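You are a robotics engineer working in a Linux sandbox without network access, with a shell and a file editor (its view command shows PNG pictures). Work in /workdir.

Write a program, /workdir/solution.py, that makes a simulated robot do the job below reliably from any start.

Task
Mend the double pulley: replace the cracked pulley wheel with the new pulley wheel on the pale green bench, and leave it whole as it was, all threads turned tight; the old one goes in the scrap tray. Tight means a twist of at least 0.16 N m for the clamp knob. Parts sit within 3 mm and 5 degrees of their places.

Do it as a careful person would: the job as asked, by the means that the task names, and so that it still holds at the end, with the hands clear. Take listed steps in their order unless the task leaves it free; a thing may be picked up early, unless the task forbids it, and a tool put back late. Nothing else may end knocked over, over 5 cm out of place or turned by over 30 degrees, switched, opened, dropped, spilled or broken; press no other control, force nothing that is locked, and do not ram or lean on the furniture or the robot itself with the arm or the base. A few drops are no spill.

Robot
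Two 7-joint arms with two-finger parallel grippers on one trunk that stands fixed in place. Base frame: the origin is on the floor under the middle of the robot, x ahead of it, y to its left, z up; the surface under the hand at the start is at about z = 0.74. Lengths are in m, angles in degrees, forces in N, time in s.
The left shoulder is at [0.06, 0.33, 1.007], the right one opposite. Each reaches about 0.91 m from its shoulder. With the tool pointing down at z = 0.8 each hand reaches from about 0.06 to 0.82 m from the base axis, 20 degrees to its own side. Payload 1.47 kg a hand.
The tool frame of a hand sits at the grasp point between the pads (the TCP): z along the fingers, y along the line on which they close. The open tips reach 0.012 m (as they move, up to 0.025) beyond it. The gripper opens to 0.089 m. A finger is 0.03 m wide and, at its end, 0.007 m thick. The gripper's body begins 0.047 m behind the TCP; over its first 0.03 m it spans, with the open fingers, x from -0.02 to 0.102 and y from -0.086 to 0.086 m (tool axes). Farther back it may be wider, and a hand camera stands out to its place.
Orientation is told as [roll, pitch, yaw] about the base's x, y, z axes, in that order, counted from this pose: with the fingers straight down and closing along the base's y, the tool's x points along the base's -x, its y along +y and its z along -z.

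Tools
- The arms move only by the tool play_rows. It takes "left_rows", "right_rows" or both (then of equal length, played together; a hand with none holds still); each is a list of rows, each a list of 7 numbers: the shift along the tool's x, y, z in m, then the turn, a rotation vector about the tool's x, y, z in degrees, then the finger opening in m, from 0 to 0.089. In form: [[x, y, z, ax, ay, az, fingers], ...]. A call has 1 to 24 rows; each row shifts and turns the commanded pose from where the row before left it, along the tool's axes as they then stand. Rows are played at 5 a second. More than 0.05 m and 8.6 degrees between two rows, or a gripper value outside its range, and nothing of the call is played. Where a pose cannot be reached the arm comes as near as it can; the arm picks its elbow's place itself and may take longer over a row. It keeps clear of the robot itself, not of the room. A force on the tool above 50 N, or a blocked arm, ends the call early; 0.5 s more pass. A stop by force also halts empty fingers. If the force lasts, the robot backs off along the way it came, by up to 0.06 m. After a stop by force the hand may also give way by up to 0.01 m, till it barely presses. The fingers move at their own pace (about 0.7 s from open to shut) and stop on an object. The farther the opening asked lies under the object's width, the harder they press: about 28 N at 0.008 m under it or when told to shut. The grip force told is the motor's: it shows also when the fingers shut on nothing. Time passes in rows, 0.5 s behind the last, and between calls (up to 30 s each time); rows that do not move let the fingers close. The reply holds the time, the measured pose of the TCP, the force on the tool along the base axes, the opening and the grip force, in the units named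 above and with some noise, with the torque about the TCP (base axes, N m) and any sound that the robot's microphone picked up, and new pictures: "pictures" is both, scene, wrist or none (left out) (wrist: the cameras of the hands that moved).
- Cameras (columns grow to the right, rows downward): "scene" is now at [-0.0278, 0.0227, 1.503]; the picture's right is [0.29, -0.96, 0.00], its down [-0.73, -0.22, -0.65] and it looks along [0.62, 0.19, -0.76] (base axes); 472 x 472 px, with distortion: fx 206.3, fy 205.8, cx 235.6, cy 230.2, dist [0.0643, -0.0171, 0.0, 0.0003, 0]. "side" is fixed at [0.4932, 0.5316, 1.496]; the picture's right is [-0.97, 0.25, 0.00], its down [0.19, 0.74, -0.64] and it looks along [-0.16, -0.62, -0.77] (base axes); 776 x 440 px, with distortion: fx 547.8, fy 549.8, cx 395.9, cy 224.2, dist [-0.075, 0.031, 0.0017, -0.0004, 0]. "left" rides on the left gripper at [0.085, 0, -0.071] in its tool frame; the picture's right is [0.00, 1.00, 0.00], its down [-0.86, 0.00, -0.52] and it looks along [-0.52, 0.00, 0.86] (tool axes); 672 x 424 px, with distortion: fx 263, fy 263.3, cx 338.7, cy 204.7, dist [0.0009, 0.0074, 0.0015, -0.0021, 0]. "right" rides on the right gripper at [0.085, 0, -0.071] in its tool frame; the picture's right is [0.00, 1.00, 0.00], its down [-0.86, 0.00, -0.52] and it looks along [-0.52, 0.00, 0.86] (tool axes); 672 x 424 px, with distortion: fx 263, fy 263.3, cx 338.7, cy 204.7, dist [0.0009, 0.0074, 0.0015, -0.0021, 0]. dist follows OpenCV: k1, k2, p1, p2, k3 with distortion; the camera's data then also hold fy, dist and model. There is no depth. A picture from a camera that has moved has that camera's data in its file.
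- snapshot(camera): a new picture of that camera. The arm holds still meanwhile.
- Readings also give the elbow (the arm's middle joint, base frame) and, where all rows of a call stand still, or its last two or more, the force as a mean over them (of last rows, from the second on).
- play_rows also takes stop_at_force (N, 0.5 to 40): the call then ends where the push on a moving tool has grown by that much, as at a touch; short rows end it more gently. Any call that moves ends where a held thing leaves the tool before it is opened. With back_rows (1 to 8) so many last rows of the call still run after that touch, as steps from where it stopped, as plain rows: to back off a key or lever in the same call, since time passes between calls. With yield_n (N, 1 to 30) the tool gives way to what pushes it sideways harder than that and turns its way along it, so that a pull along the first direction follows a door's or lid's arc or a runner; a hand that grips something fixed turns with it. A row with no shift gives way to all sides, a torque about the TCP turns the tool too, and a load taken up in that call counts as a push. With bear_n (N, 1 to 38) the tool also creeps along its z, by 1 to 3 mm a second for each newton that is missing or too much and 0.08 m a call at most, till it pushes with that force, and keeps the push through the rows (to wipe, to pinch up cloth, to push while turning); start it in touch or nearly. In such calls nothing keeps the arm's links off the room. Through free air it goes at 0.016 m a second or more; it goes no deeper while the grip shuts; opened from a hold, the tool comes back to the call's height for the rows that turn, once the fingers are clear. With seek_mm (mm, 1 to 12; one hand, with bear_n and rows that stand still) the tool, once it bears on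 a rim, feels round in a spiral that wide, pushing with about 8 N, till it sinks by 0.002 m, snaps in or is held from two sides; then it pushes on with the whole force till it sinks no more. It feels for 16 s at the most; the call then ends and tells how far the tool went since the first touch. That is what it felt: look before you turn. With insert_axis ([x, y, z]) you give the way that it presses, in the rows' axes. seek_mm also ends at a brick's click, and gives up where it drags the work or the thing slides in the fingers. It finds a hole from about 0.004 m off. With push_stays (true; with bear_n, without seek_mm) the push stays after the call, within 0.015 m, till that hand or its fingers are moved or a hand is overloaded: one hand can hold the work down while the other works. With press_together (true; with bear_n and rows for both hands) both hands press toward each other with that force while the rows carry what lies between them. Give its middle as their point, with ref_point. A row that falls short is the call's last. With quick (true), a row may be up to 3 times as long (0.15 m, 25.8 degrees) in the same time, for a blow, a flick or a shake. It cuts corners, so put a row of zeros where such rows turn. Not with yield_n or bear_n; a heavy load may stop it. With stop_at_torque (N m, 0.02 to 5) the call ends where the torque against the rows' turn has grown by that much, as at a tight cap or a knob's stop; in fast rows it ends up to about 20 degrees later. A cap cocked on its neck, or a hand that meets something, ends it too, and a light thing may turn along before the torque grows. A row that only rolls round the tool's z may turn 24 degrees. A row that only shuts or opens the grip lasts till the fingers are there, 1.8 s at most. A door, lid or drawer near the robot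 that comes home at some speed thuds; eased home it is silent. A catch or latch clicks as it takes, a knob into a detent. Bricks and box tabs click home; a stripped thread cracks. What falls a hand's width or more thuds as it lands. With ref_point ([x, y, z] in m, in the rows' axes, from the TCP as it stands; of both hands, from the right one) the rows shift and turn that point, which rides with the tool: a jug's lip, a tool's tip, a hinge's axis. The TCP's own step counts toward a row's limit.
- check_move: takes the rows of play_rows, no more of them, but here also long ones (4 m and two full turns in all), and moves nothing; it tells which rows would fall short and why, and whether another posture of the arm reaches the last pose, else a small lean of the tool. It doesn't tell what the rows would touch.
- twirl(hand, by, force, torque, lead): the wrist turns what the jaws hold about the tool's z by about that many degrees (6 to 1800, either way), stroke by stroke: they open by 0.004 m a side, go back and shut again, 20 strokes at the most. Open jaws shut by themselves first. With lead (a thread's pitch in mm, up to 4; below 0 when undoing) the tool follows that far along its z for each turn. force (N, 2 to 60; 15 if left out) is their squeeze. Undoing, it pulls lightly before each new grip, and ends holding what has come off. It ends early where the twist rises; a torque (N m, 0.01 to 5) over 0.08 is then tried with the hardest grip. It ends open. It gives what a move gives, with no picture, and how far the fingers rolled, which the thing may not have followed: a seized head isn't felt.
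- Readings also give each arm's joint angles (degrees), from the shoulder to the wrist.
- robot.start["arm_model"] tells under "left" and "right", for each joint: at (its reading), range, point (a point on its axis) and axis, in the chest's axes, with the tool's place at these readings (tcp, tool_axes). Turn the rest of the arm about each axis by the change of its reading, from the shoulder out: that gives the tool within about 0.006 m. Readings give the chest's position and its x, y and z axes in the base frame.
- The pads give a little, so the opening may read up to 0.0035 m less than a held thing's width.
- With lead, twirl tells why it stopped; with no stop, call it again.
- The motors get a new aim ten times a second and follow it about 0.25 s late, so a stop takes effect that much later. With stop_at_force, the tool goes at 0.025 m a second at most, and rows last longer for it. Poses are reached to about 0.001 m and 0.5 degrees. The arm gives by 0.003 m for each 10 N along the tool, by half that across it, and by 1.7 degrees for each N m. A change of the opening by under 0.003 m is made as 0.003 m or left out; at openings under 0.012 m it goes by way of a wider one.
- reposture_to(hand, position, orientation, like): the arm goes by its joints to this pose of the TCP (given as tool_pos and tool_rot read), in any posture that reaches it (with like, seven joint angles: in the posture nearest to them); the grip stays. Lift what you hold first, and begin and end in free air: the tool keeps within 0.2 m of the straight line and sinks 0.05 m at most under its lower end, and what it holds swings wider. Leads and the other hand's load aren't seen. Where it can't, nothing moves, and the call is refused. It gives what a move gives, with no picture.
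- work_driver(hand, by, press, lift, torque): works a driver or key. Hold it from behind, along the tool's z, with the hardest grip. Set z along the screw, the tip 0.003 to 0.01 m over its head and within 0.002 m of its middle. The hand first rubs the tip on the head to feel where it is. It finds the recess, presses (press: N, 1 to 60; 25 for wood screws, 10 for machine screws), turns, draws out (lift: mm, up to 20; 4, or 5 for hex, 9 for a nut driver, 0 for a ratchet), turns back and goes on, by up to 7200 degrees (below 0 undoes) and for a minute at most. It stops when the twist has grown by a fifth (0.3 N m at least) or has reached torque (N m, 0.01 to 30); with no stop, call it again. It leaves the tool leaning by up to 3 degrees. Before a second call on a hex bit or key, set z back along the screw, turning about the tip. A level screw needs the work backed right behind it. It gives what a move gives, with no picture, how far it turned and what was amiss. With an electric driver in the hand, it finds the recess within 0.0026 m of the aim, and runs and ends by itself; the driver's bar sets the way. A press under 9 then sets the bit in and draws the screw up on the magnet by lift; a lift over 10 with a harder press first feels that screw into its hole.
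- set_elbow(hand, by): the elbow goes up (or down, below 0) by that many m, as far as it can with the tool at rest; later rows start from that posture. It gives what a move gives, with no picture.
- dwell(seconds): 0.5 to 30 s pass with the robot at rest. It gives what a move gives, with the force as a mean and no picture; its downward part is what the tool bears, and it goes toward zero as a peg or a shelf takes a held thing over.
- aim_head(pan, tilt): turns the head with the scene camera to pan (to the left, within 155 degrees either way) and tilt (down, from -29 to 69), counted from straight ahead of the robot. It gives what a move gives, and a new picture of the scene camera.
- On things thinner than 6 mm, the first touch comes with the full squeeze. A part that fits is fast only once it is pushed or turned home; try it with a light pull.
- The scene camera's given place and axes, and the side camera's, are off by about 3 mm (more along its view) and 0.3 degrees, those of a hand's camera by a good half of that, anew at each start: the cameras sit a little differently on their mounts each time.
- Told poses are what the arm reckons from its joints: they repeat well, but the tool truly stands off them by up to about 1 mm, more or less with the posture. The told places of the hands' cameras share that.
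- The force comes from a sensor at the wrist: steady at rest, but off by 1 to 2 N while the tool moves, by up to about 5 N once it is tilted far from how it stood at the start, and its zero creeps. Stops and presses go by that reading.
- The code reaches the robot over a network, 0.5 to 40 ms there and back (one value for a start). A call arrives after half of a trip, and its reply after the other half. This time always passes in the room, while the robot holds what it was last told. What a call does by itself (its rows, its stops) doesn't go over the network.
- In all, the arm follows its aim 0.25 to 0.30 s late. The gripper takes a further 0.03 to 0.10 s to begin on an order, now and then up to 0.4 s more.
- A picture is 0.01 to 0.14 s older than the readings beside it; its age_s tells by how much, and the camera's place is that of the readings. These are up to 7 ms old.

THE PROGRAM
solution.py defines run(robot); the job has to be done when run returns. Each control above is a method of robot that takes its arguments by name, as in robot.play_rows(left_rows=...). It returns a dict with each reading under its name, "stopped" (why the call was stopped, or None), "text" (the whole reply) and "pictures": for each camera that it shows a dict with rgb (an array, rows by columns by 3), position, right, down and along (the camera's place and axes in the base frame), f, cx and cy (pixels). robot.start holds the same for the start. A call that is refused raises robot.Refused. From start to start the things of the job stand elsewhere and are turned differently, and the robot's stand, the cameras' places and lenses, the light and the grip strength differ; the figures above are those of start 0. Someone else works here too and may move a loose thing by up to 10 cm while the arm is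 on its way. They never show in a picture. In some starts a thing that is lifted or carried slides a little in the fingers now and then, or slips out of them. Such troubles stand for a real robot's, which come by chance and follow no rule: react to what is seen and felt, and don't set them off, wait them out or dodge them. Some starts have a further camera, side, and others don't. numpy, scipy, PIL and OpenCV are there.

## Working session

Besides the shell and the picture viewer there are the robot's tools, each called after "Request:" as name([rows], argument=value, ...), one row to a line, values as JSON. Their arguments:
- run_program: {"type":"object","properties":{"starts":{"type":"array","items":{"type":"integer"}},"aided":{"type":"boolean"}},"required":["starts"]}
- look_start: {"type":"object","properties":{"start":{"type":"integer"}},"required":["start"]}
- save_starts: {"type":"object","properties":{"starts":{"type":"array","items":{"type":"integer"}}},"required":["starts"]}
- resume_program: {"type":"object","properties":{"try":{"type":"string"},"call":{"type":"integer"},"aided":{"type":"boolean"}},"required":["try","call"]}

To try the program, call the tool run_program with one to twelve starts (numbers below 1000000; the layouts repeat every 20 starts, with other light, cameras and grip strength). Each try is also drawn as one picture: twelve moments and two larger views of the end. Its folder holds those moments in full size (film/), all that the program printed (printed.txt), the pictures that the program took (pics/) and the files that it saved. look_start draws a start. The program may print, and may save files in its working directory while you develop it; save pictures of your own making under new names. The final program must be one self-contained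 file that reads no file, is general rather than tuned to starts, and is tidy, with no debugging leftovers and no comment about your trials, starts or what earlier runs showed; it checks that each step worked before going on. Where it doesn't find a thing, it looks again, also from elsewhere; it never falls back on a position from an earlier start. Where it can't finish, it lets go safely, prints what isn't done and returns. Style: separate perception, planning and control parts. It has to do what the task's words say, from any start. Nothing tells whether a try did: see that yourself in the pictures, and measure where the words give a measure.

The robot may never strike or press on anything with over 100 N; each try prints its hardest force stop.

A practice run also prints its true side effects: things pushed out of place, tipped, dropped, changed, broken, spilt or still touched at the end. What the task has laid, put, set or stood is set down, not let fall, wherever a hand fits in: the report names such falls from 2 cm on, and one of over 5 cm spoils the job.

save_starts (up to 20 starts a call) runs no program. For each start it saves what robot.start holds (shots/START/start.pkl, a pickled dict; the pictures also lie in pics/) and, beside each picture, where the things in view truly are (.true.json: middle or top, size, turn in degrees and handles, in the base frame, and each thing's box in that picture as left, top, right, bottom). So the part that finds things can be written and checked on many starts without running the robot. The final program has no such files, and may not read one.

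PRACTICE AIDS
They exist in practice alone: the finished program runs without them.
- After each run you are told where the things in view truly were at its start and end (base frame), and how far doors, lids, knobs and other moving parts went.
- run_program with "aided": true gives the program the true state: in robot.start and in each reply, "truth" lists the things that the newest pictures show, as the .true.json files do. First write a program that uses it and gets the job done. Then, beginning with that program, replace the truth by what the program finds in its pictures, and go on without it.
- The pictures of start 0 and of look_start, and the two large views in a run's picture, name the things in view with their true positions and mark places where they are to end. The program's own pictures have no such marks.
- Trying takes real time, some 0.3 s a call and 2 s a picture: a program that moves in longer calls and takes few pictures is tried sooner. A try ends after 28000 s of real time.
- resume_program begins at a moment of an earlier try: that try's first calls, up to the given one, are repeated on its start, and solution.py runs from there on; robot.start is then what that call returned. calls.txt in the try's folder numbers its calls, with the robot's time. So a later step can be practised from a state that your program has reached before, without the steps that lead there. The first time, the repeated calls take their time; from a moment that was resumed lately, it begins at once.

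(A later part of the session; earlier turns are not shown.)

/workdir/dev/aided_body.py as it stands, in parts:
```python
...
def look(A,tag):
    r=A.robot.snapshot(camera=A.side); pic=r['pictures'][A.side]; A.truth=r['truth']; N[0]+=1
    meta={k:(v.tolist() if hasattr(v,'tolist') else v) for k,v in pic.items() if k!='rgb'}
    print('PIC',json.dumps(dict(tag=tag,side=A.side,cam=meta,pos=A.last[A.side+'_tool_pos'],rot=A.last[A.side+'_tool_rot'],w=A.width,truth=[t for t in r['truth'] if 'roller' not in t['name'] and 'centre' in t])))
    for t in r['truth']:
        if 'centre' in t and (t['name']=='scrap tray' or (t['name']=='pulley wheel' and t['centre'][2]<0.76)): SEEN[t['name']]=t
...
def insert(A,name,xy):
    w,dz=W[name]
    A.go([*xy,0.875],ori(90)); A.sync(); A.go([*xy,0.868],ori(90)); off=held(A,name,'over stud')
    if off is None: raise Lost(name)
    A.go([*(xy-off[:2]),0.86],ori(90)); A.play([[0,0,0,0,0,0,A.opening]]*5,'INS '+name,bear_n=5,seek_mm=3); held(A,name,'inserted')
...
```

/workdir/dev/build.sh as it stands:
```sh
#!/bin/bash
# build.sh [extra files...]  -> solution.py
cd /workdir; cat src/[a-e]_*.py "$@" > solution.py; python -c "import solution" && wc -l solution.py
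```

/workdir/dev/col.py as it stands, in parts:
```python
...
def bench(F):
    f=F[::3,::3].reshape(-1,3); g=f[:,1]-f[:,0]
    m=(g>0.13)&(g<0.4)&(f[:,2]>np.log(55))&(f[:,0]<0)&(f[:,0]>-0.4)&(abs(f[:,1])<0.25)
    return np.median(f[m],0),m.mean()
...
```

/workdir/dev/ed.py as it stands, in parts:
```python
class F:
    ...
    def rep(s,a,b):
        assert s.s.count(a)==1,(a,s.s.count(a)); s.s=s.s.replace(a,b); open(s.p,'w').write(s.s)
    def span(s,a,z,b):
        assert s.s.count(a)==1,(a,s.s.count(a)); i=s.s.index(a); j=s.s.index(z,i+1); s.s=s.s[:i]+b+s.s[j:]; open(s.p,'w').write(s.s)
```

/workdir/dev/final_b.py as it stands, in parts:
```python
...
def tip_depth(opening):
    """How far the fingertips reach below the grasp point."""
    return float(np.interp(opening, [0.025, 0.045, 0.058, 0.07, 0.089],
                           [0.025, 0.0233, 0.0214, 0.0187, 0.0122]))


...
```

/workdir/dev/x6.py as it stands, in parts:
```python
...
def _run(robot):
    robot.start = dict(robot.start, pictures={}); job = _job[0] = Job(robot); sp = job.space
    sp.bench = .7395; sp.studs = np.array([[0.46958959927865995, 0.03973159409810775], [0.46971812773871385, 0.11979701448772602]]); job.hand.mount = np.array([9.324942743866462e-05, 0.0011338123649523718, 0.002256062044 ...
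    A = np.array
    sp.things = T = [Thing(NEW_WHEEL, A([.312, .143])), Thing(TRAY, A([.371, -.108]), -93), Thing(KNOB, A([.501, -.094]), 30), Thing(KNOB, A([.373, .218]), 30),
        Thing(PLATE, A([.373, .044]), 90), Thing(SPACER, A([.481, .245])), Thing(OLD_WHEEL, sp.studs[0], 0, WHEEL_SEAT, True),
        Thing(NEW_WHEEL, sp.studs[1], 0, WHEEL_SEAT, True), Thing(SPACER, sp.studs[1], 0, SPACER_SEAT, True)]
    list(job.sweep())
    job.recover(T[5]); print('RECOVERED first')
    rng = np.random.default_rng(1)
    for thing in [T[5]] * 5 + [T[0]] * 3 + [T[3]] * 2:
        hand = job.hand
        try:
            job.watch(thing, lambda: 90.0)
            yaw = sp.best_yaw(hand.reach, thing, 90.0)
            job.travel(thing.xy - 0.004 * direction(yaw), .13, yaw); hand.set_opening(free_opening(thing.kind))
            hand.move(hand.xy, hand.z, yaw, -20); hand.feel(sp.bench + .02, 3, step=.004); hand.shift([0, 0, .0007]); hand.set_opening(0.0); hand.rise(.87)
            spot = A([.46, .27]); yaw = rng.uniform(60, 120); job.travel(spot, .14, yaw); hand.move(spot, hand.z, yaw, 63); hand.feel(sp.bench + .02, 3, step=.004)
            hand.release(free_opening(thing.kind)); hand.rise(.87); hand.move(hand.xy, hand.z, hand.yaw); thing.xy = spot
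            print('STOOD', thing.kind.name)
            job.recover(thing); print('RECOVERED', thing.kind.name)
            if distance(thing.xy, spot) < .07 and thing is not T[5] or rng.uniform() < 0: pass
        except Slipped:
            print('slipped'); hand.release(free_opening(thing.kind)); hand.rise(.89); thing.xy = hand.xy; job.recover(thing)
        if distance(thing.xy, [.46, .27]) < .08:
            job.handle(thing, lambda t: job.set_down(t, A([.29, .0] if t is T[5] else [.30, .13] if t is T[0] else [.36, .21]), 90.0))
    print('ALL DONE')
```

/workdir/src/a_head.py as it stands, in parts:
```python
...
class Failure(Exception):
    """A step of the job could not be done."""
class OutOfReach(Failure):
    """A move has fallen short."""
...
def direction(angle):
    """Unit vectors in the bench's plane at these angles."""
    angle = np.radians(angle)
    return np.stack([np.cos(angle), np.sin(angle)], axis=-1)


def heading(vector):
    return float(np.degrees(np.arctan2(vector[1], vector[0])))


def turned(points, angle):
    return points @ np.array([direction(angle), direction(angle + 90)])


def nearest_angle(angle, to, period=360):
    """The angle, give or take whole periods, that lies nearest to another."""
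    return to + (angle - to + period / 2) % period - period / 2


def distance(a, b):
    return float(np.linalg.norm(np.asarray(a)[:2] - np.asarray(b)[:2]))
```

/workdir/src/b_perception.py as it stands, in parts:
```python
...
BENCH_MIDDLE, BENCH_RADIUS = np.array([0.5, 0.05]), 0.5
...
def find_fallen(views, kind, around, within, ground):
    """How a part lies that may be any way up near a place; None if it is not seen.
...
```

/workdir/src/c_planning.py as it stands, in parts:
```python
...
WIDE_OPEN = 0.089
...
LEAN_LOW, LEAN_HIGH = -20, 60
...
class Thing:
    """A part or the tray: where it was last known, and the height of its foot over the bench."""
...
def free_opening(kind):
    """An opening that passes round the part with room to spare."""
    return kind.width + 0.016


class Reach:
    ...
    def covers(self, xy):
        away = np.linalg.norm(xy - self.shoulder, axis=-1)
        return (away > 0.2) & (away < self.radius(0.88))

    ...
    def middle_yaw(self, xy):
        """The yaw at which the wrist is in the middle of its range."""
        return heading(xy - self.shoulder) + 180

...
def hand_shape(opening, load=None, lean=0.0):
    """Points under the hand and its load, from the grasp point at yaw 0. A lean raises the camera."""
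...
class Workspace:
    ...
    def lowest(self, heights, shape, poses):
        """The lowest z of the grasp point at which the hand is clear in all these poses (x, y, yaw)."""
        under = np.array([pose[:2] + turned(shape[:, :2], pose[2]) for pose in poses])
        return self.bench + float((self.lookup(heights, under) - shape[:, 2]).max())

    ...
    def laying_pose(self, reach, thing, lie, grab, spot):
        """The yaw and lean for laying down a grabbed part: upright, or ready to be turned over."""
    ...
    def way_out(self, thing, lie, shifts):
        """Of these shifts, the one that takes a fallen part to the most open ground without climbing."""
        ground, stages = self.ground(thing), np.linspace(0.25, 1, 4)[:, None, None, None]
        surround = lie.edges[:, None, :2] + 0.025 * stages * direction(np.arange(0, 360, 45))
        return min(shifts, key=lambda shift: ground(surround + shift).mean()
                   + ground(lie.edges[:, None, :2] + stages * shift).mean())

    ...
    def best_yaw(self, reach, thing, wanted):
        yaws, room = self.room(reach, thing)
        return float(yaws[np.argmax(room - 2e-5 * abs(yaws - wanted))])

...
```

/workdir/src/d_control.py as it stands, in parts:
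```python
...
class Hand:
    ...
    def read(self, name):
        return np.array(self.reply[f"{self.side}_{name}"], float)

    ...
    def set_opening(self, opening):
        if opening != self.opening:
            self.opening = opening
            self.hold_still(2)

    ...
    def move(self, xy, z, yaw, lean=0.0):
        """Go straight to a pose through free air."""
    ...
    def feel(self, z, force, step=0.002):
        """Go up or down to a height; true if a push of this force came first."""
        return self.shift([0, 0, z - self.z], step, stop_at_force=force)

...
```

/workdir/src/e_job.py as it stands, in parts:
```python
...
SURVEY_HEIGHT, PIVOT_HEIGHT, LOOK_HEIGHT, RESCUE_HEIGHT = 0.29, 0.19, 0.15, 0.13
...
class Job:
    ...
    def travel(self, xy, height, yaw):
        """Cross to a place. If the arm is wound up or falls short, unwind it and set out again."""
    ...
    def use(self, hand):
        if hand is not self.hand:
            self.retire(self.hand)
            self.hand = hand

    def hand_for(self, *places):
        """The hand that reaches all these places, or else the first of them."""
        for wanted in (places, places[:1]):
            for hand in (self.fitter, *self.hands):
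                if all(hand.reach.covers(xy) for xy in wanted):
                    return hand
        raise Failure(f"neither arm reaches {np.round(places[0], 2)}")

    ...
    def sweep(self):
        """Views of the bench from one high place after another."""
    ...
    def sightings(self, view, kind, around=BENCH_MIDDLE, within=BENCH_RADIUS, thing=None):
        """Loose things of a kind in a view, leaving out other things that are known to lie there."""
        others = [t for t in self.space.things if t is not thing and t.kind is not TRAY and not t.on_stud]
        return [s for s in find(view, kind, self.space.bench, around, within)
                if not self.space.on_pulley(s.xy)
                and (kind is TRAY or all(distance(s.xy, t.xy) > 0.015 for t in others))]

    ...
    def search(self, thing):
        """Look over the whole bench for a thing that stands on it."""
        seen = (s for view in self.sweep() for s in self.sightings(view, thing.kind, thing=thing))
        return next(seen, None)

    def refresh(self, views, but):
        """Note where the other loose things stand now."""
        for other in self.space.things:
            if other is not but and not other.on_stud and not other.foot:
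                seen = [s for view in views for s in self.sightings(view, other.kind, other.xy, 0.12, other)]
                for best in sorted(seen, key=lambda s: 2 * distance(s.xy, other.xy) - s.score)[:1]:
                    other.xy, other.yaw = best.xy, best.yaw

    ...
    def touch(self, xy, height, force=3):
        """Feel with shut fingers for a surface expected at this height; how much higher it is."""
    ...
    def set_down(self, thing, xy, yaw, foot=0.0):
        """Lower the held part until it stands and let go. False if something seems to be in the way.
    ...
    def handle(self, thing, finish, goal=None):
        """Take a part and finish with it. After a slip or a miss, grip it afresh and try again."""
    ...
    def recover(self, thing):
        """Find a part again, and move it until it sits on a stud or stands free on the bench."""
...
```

```bash
cd /workdir && python - <<'E'
import sys; sys.path.insert(0,'dev')
from ed import F
c=F('c')
c.rep('''LEAN_LOW, LEAN_HIGH = -20, 60
''','''LEAN_LOW, LEAN_HIGH = -20, 60
WRIST_LENGTH = 0.25
''')
c.span('''    def laying_pose(self''','''    def way_out(''','''    def laying_poses(self, reach, thing, lie, grab, spot):
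        """Yaws and leans, the best first, for laying down a grabbed part upright or ready to be turned."""
        top_to_camera = grab.yaw + reach.work_yaw + 180 - heading(lie.axes[2])
        wanted = nearest_angle(top_to_camera, reach.middle_yaw(spot)) if lie.tilt > 30 else grab.yaw
        plain = (self.best_yaw(reach, Thing(thing.kind, spot, 90.0), wanted), 0.0)
        if not grab.lean:
            return [plain]
        lean = min(grab.lean + lie.tilt, LEAN_HIGH)
        heights = ndimage.maximum_filter(self.heights(without=thing), 7)
        shape = hand_shape(free_opening(thing.kind), lean=lean)
        yaws = reach.work_yaw + np.array([0, -15, 15, -30, 30, -45, 45, -60, 60])
        yaws = yaws[reach.covers(spot + WRIST_LENGTH * np.sin(np.radians(lean)) * direction(yaws))]
        yaws = sorted(yaws, key=lambda yaw: self.lowest(heights, shape, [(*spot, yaw)]))
        return [(yaw, lean) for yaw in yaws[:3]] + [plain]

''')
e=F('e')
e.rep('''            yaw, lean = space.laying_pose(hand.reach, thing, lie, grab, spot)
            self.travel(spot, height, yaw)
            hand.move(spot, hand.z, yaw, lean)
            hand.feel(space.bench + 0.02, 3, step=0.004)
''','''            self.lay(spot, height, space.laying_poses(hand.reach, thing, lie, grab, spot))
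''')
e.rep('''    def drag(self, thing, lie, shifts):''','''    def lay(self, spot, height, poses):
        """Lower the held part to the bench in the first of these poses that the arm manages."""
        hand, floor = self.hand, self.space.bench + 0.02
        for yaw, lean in poses:
            self.travel(spot, height, yaw)
            with suppress(OutOfReach):
                hand.move(spot, hand.z, yaw, lean)
                if hand.feel(floor, 3, step=0.004) or hand.z < floor + 0.002:
                    return
        raise OutOfReach(f"the {hand.side} arm cannot lay a part at {np.round(spot, 2)}")

    def drag(self, thing, lie, shifts):''')
e.rep('''            if lie is None:
                break
            thing.xy, thing.yaw = lie.centre[:2], heading(lie.axes[0])
''','''            if lie is None:
                seen = next((s for view in views for s in self.sightings(view, thing.kind, thing=thing)), None)
                seen = seen or self.search(thing)
                if seen is None:
                    break
                thing.xy = seen.xy
                continue
            thing.xy, thing.yaw = lie.centre[:2], heading(lie.axes[0])
''')
E
cat dev/ed.py; sed -n '/def laying_poses/,/def way_out/p' src/c_planning.py; sed -n '/def inspect/,/def touch/p' src/e_job.py; grep -n "laying_pose" dev/*.py | grep -v final_
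```

```text
class F:
    def __init__(s,k):
        import glob; s.p=glob.glob('/workdir/src/%s_*.py'%k)[0]; s.s=open(s.p).read()
    def rep(s,a,b):
        assert s.s.count(a)==1,(a,s.s.count(a)); s.s=s.s.replace(a,b); open(s.p,'w').write(s.s)
    def span(s,a,z,b):
        assert s.s.count(a)==1,(a,s.s.count(a)); i=s.s.index(a); j=s.s.index(z,i+1); s.s=s.s[:i]+b+s.s[j:]; open(s.p,'w').write(s.s)
    def laying_poses(self, reach, thing, lie, grab, spot):
        """Yaws and leans, the best first, for laying down a grabbed part upright or ready to be turned."""
        top_to_camera = grab.yaw + reach.work_yaw + 180 - heading(lie.axes[2])
        wanted = nearest_angle(top_to_camera, reach.middle_yaw(spot)) if lie.tilt > 30 else grab.yaw
        plain = (self.best_yaw(reach, Thing(thing.kind, spot, 90.0), wanted), 0.0)
        if not grab.lean:
            return [plain]
        lean = min(grab.lean + lie.tilt, LEAN_HIGH)
        heights = ndimage.maximum_filter(self.heights(without=thing), 7)
        shape = hand_shape(free_opening(thing.kind), lean=lean)
        yaws = reach.work_yaw + np.array([0, -15, 15, -30, 30, -45, 45, -60, 60])
        yaws = yaws[reach.covers(spot + WRIST_LENGTH * np.sin(np.radians(lean)) * direction(yaws))]
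        yaws = sorted(yaws, key=lambda yaw: self.lowest(heights, shape, [(*spot, yaw)]))
        return [(yaw, lean) for yaw in yaws[:3]] + [plain]

    def way_out(self, thing, lie, shifts):
    def inspect(self, thing):
        """See from all sides how a part lies. If it is not where it was, look over the whole bench."""
        for _ in range(5):
            self.use(self.hand_for(thing.xy))
            views, around = [], thing.xy
            yaws = self.hand.reach.middle_yaw(around) + np.array([-135, -45, 45, 135])
            for yaw in yaws if self.hand.yaw < yaws.mean() else yaws[::-1]:
                self.travel(around - 0.04 * direction(yaw), RESCUE_HEIGHT, yaw)
                self.hand.set_opening(WIDE_OPEN)
                views.append(self.look())
            self.refresh(views, thing)
            ground = self.space.ground(thing)
            lie = (find_fallen(views, thing.kind, around, 0.15, ground)
                   or find_fallen(list(self.sweep()), thing.kind, BENCH_MIDDLE, BENCH_RADIUS, ground))
            if lie is None:
                seen = next((s for view in views for s in self.sightings(view, thing.kind, thing=thing)), None)
                seen = seen or self.search(thing)
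                if seen is None:
                    break
                thing.xy = seen.xy
                continue
            thing.xy, thing.yaw = lie.centre[:2], heading(lie.axes[0])
            thing.foot = max(lie.centre[2] - thing.kind.height / 2 - self.space.bench, 0.0)
            if distance(thing.xy, around) < 0.05:
                return lie
        raise Failure(f"the {thing.kind.name} is not to be seen")

    def touch(self, xy, height, force=3):
```

```bash
cd /workdir && python - <<'E'
import sys; sys.path.insert(0,'dev')
from ed import F
e=F('e')
e.span('''    def inspect(self, thing):''','''    def touch(self''','''    def look_round(self, xy):
        """Views of a place from four sides."""
        self.use(self.hand_for(xy))
        yaws = self.hand.reach.middle_yaw(xy) + np.array([-135, -45, 45, 135])
        for yaw in yaws if self.hand.yaw < yaws.mean() else yaws[::-1]:
            self.travel(xy - 0.04 * direction(yaw), RESCUE_HEIGHT, yaw)
            self.hand.set_opening(WIDE_OPEN)
            yield self.look()

    def inspect(self, thing):
        """See from all sides how a part lies. If it is not where it was, look over the whole bench."""
        kind = thing.kind
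        for _ in range(5):
            around = thing.xy
            near, far = list(self.look_round(around)), []
            self.refresh(near, thing)
            ground = self.space.ground(thing)
            lie = find_fallen(near, kind, around, 0.15, ground)
            if lie is None:
                far = list(self.sweep())
                lie = find_fallen(far, kind, BENCH_MIDDLE, BENCH_RADIUS, ground)
            if lie:
                thing.xy, thing.yaw = lie.centre[:2], heading(lie.axes[0])
                thing.foot = max(lie.centre[2] - kind.height / 2 - self.space.bench, 0.0)
                if distance(thing.xy, around) < 0.05:
                    return lie
                continue
            seen = [s for view in near + far for s in self.sightings(view, kind, thing=thing)]
            if not seen:
                break
            thing.xy = max(seen, key=lambda s: s.score).xy
        raise Failure(f"the {kind.name} is not to be seen")

''')
E
awk 'length>110' src/*.py; cat dev/trace.py | head -60; dev/build.sh dev/trace.py dev/x6.py
```

```text
# ---------------- dev tracing (never in the final file) ----------------
import functools, traceback, time
np.set_printoptions(precision=4, suppress=True, linewidth=250)
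def _fmt(v):
    if isinstance(v, Thing): return f"<{v.kind.name} {v.xy} y{v.yaw:.0f} f{v.foot:.4f} {'stud' if v.on_stud else ''}>"
    if isinstance(v, Lie): return f"[LIE {v.centre} y{heading(v.axes[0]):.0f} tilt{v.tilt:.0f} to{heading(v.axes[2]):.0f} s{v.score:.2f}]"
    if isinstance(v, Grab): return f'GRAB y{v.yaw:.0f} l{v.lean} o{v.opening:.3f} b{v.bite:.4f}'
    if isinstance(v, Sighting): return f"[{v.xy} y{v.yaw:.0f} s{v.score:.2f}]"
    if isinstance(v, (float, np.floating)): return f"{v:.4f}"
    if isinstance(v, (list, tuple)): return '(' + ','.join(map(_fmt, v)) + ')'
    if callable(v) or isinstance(v, (View, Reach, Hand, Job, Workspace)): return '.'
    if isinstance(v, Kind): return v.name
    return str(v).replace('\n', '')
_SHOW = ['cover', 'clamp', 'brass', 'pulle', 'crack']
_depth = [0]; _job = [None]
def _wrap(f, name):
    @functools.wraps(f)
    def g(*a, **k):
        if a and isinstance(a[0], Job): _job[0] = a[0]
        print('#' + ' ' * _depth[0] + '>', name, _fmt(a), _fmt(list(k.values())) if k else ''); _depth[0] += 1
        try: r = f(*a, **k)
        finally: _depth[0] -= 1
        if r is not None: print('#' + ' ' * _depth[0] + '<', name, _fmt(r))
        return r
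    return g
for _n, _f in list(vars(Job).items()):
    if callable(_f) and _n not in ('__init__', 'look', 'sweep', 'pulley_yaw', 'hand_for', 'use', 'grip_flats', 'stroke_start', 'travel', 'cross'): setattr(Job, _n, _wrap(_f, _n))
for _n in ('free_spot', 'best_grab', 'way_out'): setattr(Workspace, _n, _wrap(getattr(Workspace, _n), _n))
for _n in ('calibrate', 'cracked_side', 'find_studs', 'sag', 'find_fallen'): globals()[_n] = _wrap(globals()[_n], _n)
class _Spy:
    def __init__(s, robot): s._r = robot; s.n = 0; s.start = robot.start; s.Refused = robot.Refused
    def __getattr__(s, name):
        def call(**k):
            r = getattr(s._r, name)(**k); s.n += 1
            h = 'right' if 'right_rows' in k or k.get('hand') == 'right' or (name == 'dwell' and _job[0].hand.side == 'right') else 'left'
            o = {a: (len(b) if a.endswith('rows') else b) for a, b in k.items()}
            if h + '_tool_pos' in r:
                print(s.n, name[:4], *[f'{a[-6:]}={b}' for a, b in o.items()], 't', r['t'], r[h + '_tool_pos'], r[h + '_tool_rot'], 'F', r.get(h + '_mean force') or r[h + '_force'], 'T', r[h + '_ft_torque'][2], 'w', r[h + '_grip_width'], 'J', [round(r[h + '_joint angles'][i]) for i in (2, 6, 0, 1)], 'STOP ' + r['stopped'][:100] if r['stopped'] else '', 'SHORT' if 'out of reach' in r['text'] else '')
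            if r.get('truth') and r.get('pictures'):
                print('TRUTH', [(t['name'][:9], t['centre'], t['yaw'], t['tilt']) for t in r['truth'] if 'roller' not in t['name'] and all(q in t for q in ('yaw', 'tilt', 'centre')) and distance(t['centre'], r.get(h + '_tool_pos', [0, 0])) < 0.09 and t['name'][:5] in _SHOW])
            return r
        return call
def _map(name):
    sp = _job[0].space; H = sp.heights()
    im = cv2.applyColorMap(np.clip(H / .28 * 255, 0, 255).astype(np.uint8), cv2.COLORMAP_JET); im[H == 0] = 0; im[(H == 0) & sp.bare] = (90, 130, 90)
    cv2.imwrite(name, cv2.resize(im[::-1, ::-1], None, fx=2, fy=2, interpolation=0))
_run = _full = run
def run(robot):
    try: _run(_Spy(robot))
    except Exception: print(traceback.format_exc())
    _map('map.png'); print('cpu', time.process_time())
    print(' ' * 2600 + '.')
1511 solution.py
```

```bash
cd /workdir && python - <<'E'
s=open('dev/x6.py').read()
s=s.replace("[T[5]] * 5 + [T[0]] * 3 + [T[3]] * 2","[T[0]] * 4 + [T[3]] * 3")
s=s.replace("    print('ALL DONE')","""    for thing, place, belief in ((T[0], [.222, .10], [.36, .30]), (T[5], [.215, .02], [.30, .12]), (T[3], [.215, .14], [.45, .28])):
        job.handle(thing, lambda t: job.set_down(t, A(place), 90.0))
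        thing.xy = A(belief); print('EDGE', thing.kind.name)
        job.recover(thing); print('RECOVERED', thing.kind.name, thing.xy)
        job.handle(thing, job.park)
    print('ALL DONE')""")
open('dev/x7.py','w').write(s)
E
dev/build.sh dev/trace.py dev/x7.py
```

```text
1516 solution.py
```

Request:
resume_program(try="032_start80", call=395, aided=true)

```text
start 80: the program ran to its end; ended at 2311 s after 716 calls; force stops 1, the hardest at 50 N; side effects: none; picture: runs/034_start80/film.png
truly, at the start (base frame, m): cover plate middle [0.47, 0.08, 0.802], turned -90.0 degrees; pulley wheel middle [0.47, 0.12, 0.779], turned -90.0 degrees; pulley wheel middle [0.312, 0.143, 0.749], turned -2.0 degrees; clamp knob middle [0.47, 0.12, 0.817], turned -90.0 degrees; clamp knob middle [0.47, 0.04, 0.817], turned -90.0 degrees; cracked pulley wheel middle [0.47, 0.04, 0.779], turned -90.0 degrees; scrap tray top [0.371, -0.108, 0.744], turned -93.0 degrees; scrap tray middle [0.371, -0.108, 0.755], turned -93.0 degrees; ribbed roller middle [0.43, -0.275, 0.768], turned -90.0 degrees; smooth roller middle [0.508, -0.275, 0.768], turned -90.0 degrees; leaflet middle [0.657, 0.036, 0.873], turned -94.0 degrees; ribbed roller middle [0.352, -0.275, 0.768], turned -90.0 degrees; knobbly roller middle [0.43, -0.345, 0.768], turned -90.0 degrees; ribbed roller middle [0.508, -0.345, 0.768], turned -90.0 degrees; knobbly roller middle [0.352, -0.345, 0.768], turned -90.0 degrees; knobbly roller middle [0.43, -0.415, 0.768], turned -90.0 degrees
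truly, at the end (base frame, m): cover plate middle [0.373, 0.044, 0.744], turned -90.0 degrees; pulley wheel middle [0.47, 0.12, 0.779], turned -90.0 degrees; pulley wheel middle [0.501, 0.267, 0.749], turned 61.0 degrees; brass spacer middle [0.372, 0.182, 0.745], turned 158.0 degrees; clamp knob middle [0.501, -0.094, 0.75], turned 150.0 degrees; clamp knob middle [0.4, 0.251, 0.75], turned -30.0 degrees; cracked pulley wheel middle [0.47, 0.04, 0.779], turned -90.0 degrees; scrap tray top [0.371, -0.108, 0.744], turned -93.0 degrees; ribbed roller middle [0.352, -0.415, 0.768], turned -90.0 degrees; knobbly roller middle [0.352, -0.345, 0.768], turned -90.0 degrees; knobbly roller middle [0.43, -0.415, 0.768], turned -90.0 degrees; knobbly roller middle [0.43, -0.345, 0.768], turned -90.0 degrees; ribbed roller middle [0.352, -0.275, 0.768], turned -90.0 degrees; ribbed roller middle [0.43, -0.275, 0.768], turned -90.0 degrees; knobbly roller middle [0.508, -0.415, 0.768], turned -90.0 degrees; ribbed roller middle [0.508, -0.345, 0.768], turned -90.0 degrees
truly, parts that move: light switch rocker turns from -7 (shut) to 7 (open) degrees: 7 at the start, 7 to 7 on the way, 7 at the end; door lever turns from 0 (shut) to 40 (open) degrees: -0 at the start, -0 to -0 on the way, -0 at the end
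                                                                                                                                                                                                                                                                                                                                                                                                                                                                                                                                                                                                                                                                                                                                                                                                                                                                                                                                                                                                                                                                                                                                                                                                                                                                                                                                                                                                                                                                                                                                                                                                                                                                                                                                                                                                                                                                                                                                                                                                                                                                                                                                                                                                                                                                                                                                                                                                                                                                                                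                                                                                                  .
```

```bash
cd /workdir && grep -n "STOOD\|RECOVERED\|EDGE\|ALL DONE\|slipped\|Failure\|Error\|SHORT\|< inspect\|< best_grab\|> lay\|> drag\|50 N\|above" runs/034_start80/printed.txt | cut -c1-230 | tail -90
```

```text
38:23 set_ hand=left by=0.2 t 879.5 [0.4367, 0.0658, 0.9297] [-0.1, -0.4, -149.9] F [-0.1, 1.1, 0.4] T 0.01 w 0.0889 J [-77, 62, 111, 3]  SHORT
89:# < inspect [LIE [0.4813 0.2445 0.7478] y16 tilt89 to-68 s0.74]
91:# < best_grab GRAB y112 l-20 o0.030 b0.0022
103:#  > lay (.,[0.424 0.266],0.1320,((90,60),(75,60),(105,60),(90.0000,0.0000))) 
168:# < inspect [LIE [0.4262 0.253  0.7435] y-157 tilt3 to-77 s0.75]
169:RECOVERED first
195:68 set_ hand=left by=0.2 t 978.1 [0.4357, 0.0663, 0.9287] [-0.1, -0.2, 89.7] F [-0.4, 1.1, -0.6] T 0.01 w 0.058 J [-74, -56, 108, 2]  SHORT
204:STOOD new pulley wheel
211:78 set_ hand=left by=0.2 t 1000.5 [0.4366, 0.0666, 0.9298] [-0.1, -0.1, 90.1] F [-0.2, 1.5, -0.1] T 0.0 w 0.0741 J [-53, -55, 88, 1]  SHORT
219:84 set_ hand=left by=0.2 t 1009.5 [0.4371, 0.066, 0.9289] [-0.1, 0.0, 40.2] F [0.0, 1.3, 0.0] T 0.0 w 0.0889 J [-59, -106, 94, 1]  SHORT
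273:# < inspect [LIE [0.4572 0.2563 0.7662] y1 tilt88 to-88 s0.66]
275:# < best_grab GRAB y272 l-20 o0.068 b0.0150
286:#  > lay (.,[0.288 0.182],0.1342,((75,60),(90,60),(60,60),(270.0000,0.0000))) 
356:# < inspect [LIE [0.2882 0.1785 0.747 ] y160 tilt0 to-155 s0.59]
357:RECOVERED new pulley wheel
385:131 set_ hand=left by=0.2 t 1113.2 [0.4368, 0.0665, 0.9285] [0.0, 0.1, 69.9] F [-0.4, 1.4, -0.8] T 0.01 w 0.058 J [-91, -64, 130, -12]  SHORT
394:STOOD new pulley wheel
504:# < inspect [LIE [0.5149 0.2334 0.7666] y157 tilt90 to-113 s0.67]
506:# < best_grab GRAB y247 l-20 o0.068 b0.0150
518:#  > lay (.,[0.292 0.182],0.1330,((75,60),(90,60),(60,60),(270.0000,0.0000))) 
583:# < inspect [LIE [0.2938 0.1812 0.747 ] y97 tilt0 to-9 s0.68]
584:RECOVERED new pulley wheel
614:STOOD new pulley wheel
675:# < inspect [LIE [0.455  0.2595 0.7665] y-11 tilt90 to-101 s0.66]
677:# < best_grab GRAB y259 l-20 o0.068 b0.0150
688:#  > lay (.,[0.288 0.182],0.1321,((75,60),(90,60),(60,60),(270.0000,0.0000))) 
758:# < inspect [LIE [0.2887 0.1844 0.747 ] y-31 tilt0 to154 s0.61]
759:RECOVERED new pulley wheel
787:249 set_ hand=left by=0.2 t 1381.1 [0.4367, 0.0663, 0.9286] [-0.1, -0.1, 110.2] F [-0.4, 1.0, -1.1] T 0.0 w 0.0559 J [-53, -35, 88, 1]  SHORT
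796:STOOD new pulley wheel
803:259 set_ hand=left by=0.2 t 1405.3 [0.4358, 0.0659, 0.9289] [0.0, 0.0, 109.9] F [-0.4, 1.2, -0.2] T 0.0 w 0.0733 J [-49, -36, 84, 1]  SHORT
815:268 set_ hand=left by=0.2 t 1422.1 [0.4367, 0.0656, 0.9288] [0.1, 0.3, -140.1] F [-0.4, 1.0, -0.3] T 0.0 w 0.0889 J [-48, 75, 83, 1]  SHORT
866:# < inspect [LIE [0.4639 0.2557 0.7671] y-157 tilt90 to110 s0.55]
868:# < best_grab GRAB y290 l-20 o0.068 b0.0114
878:#  > lay (.,[0.292 0.182],0.1377,((75,60),(90,60),(60,60),(90.0000,0.0000))) 
948:# < inspect [LIE [0.2902 0.175  0.747 ] y-116 tilt0 to-93 s0.55]
949:RECOVERED new pulley wheel
969:304 set_ hand=left by=0.2 t 1504.8 [0.4367, 0.0655, 0.9302] [0.0, -0.2, 89.7] F [-0.7, 0.4, -0.1] T 0.0 w 0.0889 J [-93, -47, 131, -9]  SHORT
986:STOOD clamp knob
1047:# < inspect [LIE [0.4672 0.2396 0.7504] y119 tilt59 to72 s0.76]
1049:# < best_grab GRAB y252 l-20 o0.042 b0.0047
1060:#  > lay (.,[0.372 0.182],0.1305,((90,39.0083),(75,39.0083),(105,39.0083),(90.0000,0.0000))) 
1064:340 play t_rows=4 _force=3 t 1594.6 [0.3723, 0.1811, 0.769] [-0.1, 38.8, 89.9] F [0.5, 1.6, -1.6] T -0.05 w 0.032 J [-101, -119, 105, -31] STOP stopped in row 4 (left hand): the force on the tool passed its limit at 50 N (the
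1129:# < inspect [LIE [0.3731 0.172  0.7487] y-0 tilt2 to159 s0.77]
1130:RECOVERED clamp knob
1162:STOOD clamp knob
1223:# < inspect [LIE [0.4714 0.2578 0.7529] y-169 tilt88 to105 s0.80]
1225:# < best_grab GRAB y285 l-20 o0.042 b0.0072
1236:#  > lay (.,[0.492 0.258],0.1297,((90,60),(75,60),(105,60),(150.0000,0.0000))) 
1306:# < inspect [LIE [0.4929 0.2481 0.7486] y-63 tilt1 to89 s0.77]
1307:RECOVERED clamp knob
1383:STOOD clamp knob
1440:# < inspect [LIE [0.4519 0.2542 0.7528] y9 tilt86 to92 s0.79]
1442:# < best_grab GRAB y272 l-20 o0.042 b0.0033
1453:#  > lay (.,[0.488 0.258],0.1337,((90,60),(75,60),(105,60),(30.0000,0.0000))) 
1523:# < inspect [LIE [0.4881 0.2463 0.7486] y176 tilt1 to104 s0.77]
1524:RECOVERED clamp knob
1533:482 set_ hand=left by=0.2 t 1906.7 [0.4366, 0.0659, 0.929] [-0.1, -0.1, 120.2] F [-0.7, 0.0, -0.1] T 0.01 w 0.0889 J [-93, -16, 130, -9]  SHORT
1619:EDGE new pulley wheel
1843:# < inspect [LIE [0.2218 0.1    0.7484] y153 tilt4 to-22 s0.54]
1844:RECOVERED new pulley wheel [0.2218 0.1   ]
1965:EDGE brass spacer
2083:# < inspect [LIE [0.2156 0.0201 0.7437] y-133 tilt4 to-18 s0.68]
2084:RECOVERED brass spacer [0.2156 0.0201]
2176:EDGE clamp knob
2344:# < inspect [LIE [0.2158 0.1406 0.7489] y29 tilt3 to-89 s0.77]
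2345:RECOVERED clamp knob [0.2158 0.1406]
2392:ALL DONE
```

```bash
cd /workdir && sed -n 1049,1072p runs/034_start80/printed.txt | cut -c1-330; sed -n 338,343p runs/034_start80/calls.txt | cut -c1-600; grep -c . runs/034_start80/calls.txt; grep -n "50 N" runs/034_start80/calls.txt | cut -c1-800
```

```text
# < best_grab GRAB y252 l-20 o0.042 b0.0047
# > relay (.,<clamp knob [0.4672 0.2396] y119 f0.0004 >,[LIE [0.4672 0.2396 0.7504] y119 tilt59 to72 s0.76],GRAB y252 l-20 o0.042 b0.0047) 
330 play t_rows=8 t 1566.3 [0.4721, 0.2508, 0.8693] [-0.4, -0.1, -108.0] F [-0.5, 0.9, -0.3] T -0.01 w 0.0889 J [-24, 83, 35, -1]  
331 play t_rows=2 t 1567.6 [0.4717, 0.2516, 0.8691] [-0.4, -0.1, -108.0] F [-0.58, 0.9, -0.24] T -0.02 w 0.0421 J [-24, 83, 34, -1]  
332 play t_rows=3 t 1568.8 [0.4715, 0.2516, 0.8694] [0.4, -19.9, -108.4] F [0.0, 1.4, -0.9] T 0.01 w 0.0421 J [-28, 57, 30, 2]  
333 play t_rows=24 _force=5 t 1574.1 [0.4705, 0.2504, 0.7747] [0.4, -19.9, -108.3] F [-0.3, 1.2, -0.5] T 0.03 w 0.0421 J [-27, 43, 31, 16]  
334 play t_rows=2 _force=5 t 1575.1 [0.4705, 0.2509, 0.7673] [0.4, -19.9, -108.3] F [0.1, 1.1, -0.5] T 0.0 w 0.0421 J [-26, 42, 30, 18]  
335 play t_rows=2 t 1576.2 [0.4709, 0.2503, 0.7684] [0.3, -19.9, -108.3] F [-0.49, 1.36, 1.56] T 0.01 w 0.032 J [-26, 43, 30, 18]  
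336 play t_rows=21 _force=15 t 1581.0 [0.4707, 0.2511, 0.8678] [0.3, -19.8, -108.3] F [0.0, 1.2, -1.2] T 0.01 w 0.032 J [-30, 57, 32, 3]  
#  > free_spot (.,<clamp knob [0.4672 0.2396] y119 f0.0004 >,(.,.)) 
#  < free_spot [0.372 0.182]
#  > lay (.,[0.372 0.182],0.1305,((90,39.0083),(75,39.0083),(105,39.0083),(90.0000,0.0000))) 
337 play t_rows=22 t 1586.4 [0.3709, 0.1824, 0.8698] [0.1, 0.3, 90.3] F [-0.2, 0.9, -0.5] T -0.01 w 0.032 J [-23, -58, 48, -17]  
338 play t_rows=6 t 1588.1 [0.3729, 0.1819, 0.8704] [-0.1, 38.9, 89.9] F [0.3, 2.0, -1.7] T -0.04 w 0.032 J [-60, -101, 64, -31]  
339 play t_rows=24 _force=3 t 1593.5 [0.3727, 0.1812, 0.775] [-0.1, 38.8, 89.9] F [0.5, 1.5, -1.7] T -0.05 w 0.032 J [-98, -118, 102, -30]  
340 play t_rows=4 _force=3 t 1594.6 [0.3723, 0.1811, 0.769] [-0.1, 38.8, 89.9] F [0.5, 1.6, -1.6] T -0.05 w 0.032 J [-101, -119, 105, -31] STOP stopped in row 4 (left hand): the force on the tool passed its limit at 50 N (the readings are from  
341 dwel econds=0.5 t 1595.6 [0.3723, 0.1812, 0.7689] [0.0, 38.8, 89.9] F [0.44, 1.55, -1.35] T -0.03 w 0.032 J [-101, -119, 105, -31]  
342 play t_rows=2 t 1596.8 [0.3723, 0.1812, 0.7689] [0.0, 38.8, 89.9] F [0.45, 1.62, -1.33] T -0.06 w 0.0476 J [-101, -119, 105, -31]  
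343 play t_rows=9 t 1599.1 [0.3728, 0.1815, 0.8698] [-0.1, 38.7, 89.9] F [0.2, 1.6, -1.4] T -0.02 w 0.0476 J [-60, -101, 64, -31]  
344 play t_rows=6 t 1600.9 [0.3729, 0.1818, 0.8695] [0.0, 0.2, 90.1] F [-0.6, 0.6, -0.3] T -0.01 w 0.0476 J [-23, -58, 48, -17]  
# < relay True
# > inspect (.,<clamp knob [0.3723 0.1812] y119 f0.0004 >) 
#  > look_round (.,[0.3723 0.1812]) 
#  < look_round <generator object Job.look_round at 0x7f5e49de3840>
338 702.8 s play_rows
339 705.2 s play_rows
340 706.0 s set_elbow
341 708.3 s reposture_to
342 710.6 s play_rows
343 712.1 s play_rows
1111
```

```bash
cd /workdir && python - <<'E'
import sys; sys.path.insert(0,'dev')
from ed import F
e=F('e')
e.rep('''                if hand.feel(floor, 3, step=0.004) or hand.z < floor + 0.002:
                    return
''','''                touched = hand.feel(floor + 0.03, 3, step=0.004) or hand.feel(floor, 3, step=0.0012)
                if touched or hand.z < floor + 0.002:
                    return
''')
e.rep('''        hand.feel(grab.z, 5, step=0.004)
''','''        hand.feel(grab.z, 5)
''')
e.rep('''tip_depth(0), 3, step=0.004):
''','''tip_depth(0), 3):
''')
e.rep('''                hand.feel(self.space.bench + 0.02, 3, step=0.004)
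''','''                hand.feel(self.space.bench + 0.02, 3)
''')
E
awk 'length>110' src/*.py; dev/build.sh; cp solution.py dev/final_c.py; python -m pyflakes solution.py 2>&1 | head; grep -n "print(" solution.py; diff <(cat dev/final_b.py) solution.py | grep -c '^[<>]'
```

```text
1429 solution.py
python3.13: No module named pyflakes
1142:                print(f"The {thing.kind.name} slipped out of the fingers.")
1312:                print(f"A clamp knob bears {twist:.2f} N m, {1000 * abs(proud):.1f} mm from its seat.")
1423:        print("The pulley is mended.")
1425:        print(f"Stopped: {trouble}. Not done: {'; '.join(name for name, _ in steps)}.")
1429:        print(f"The hand could not be taken clear: {trouble}")
94
```

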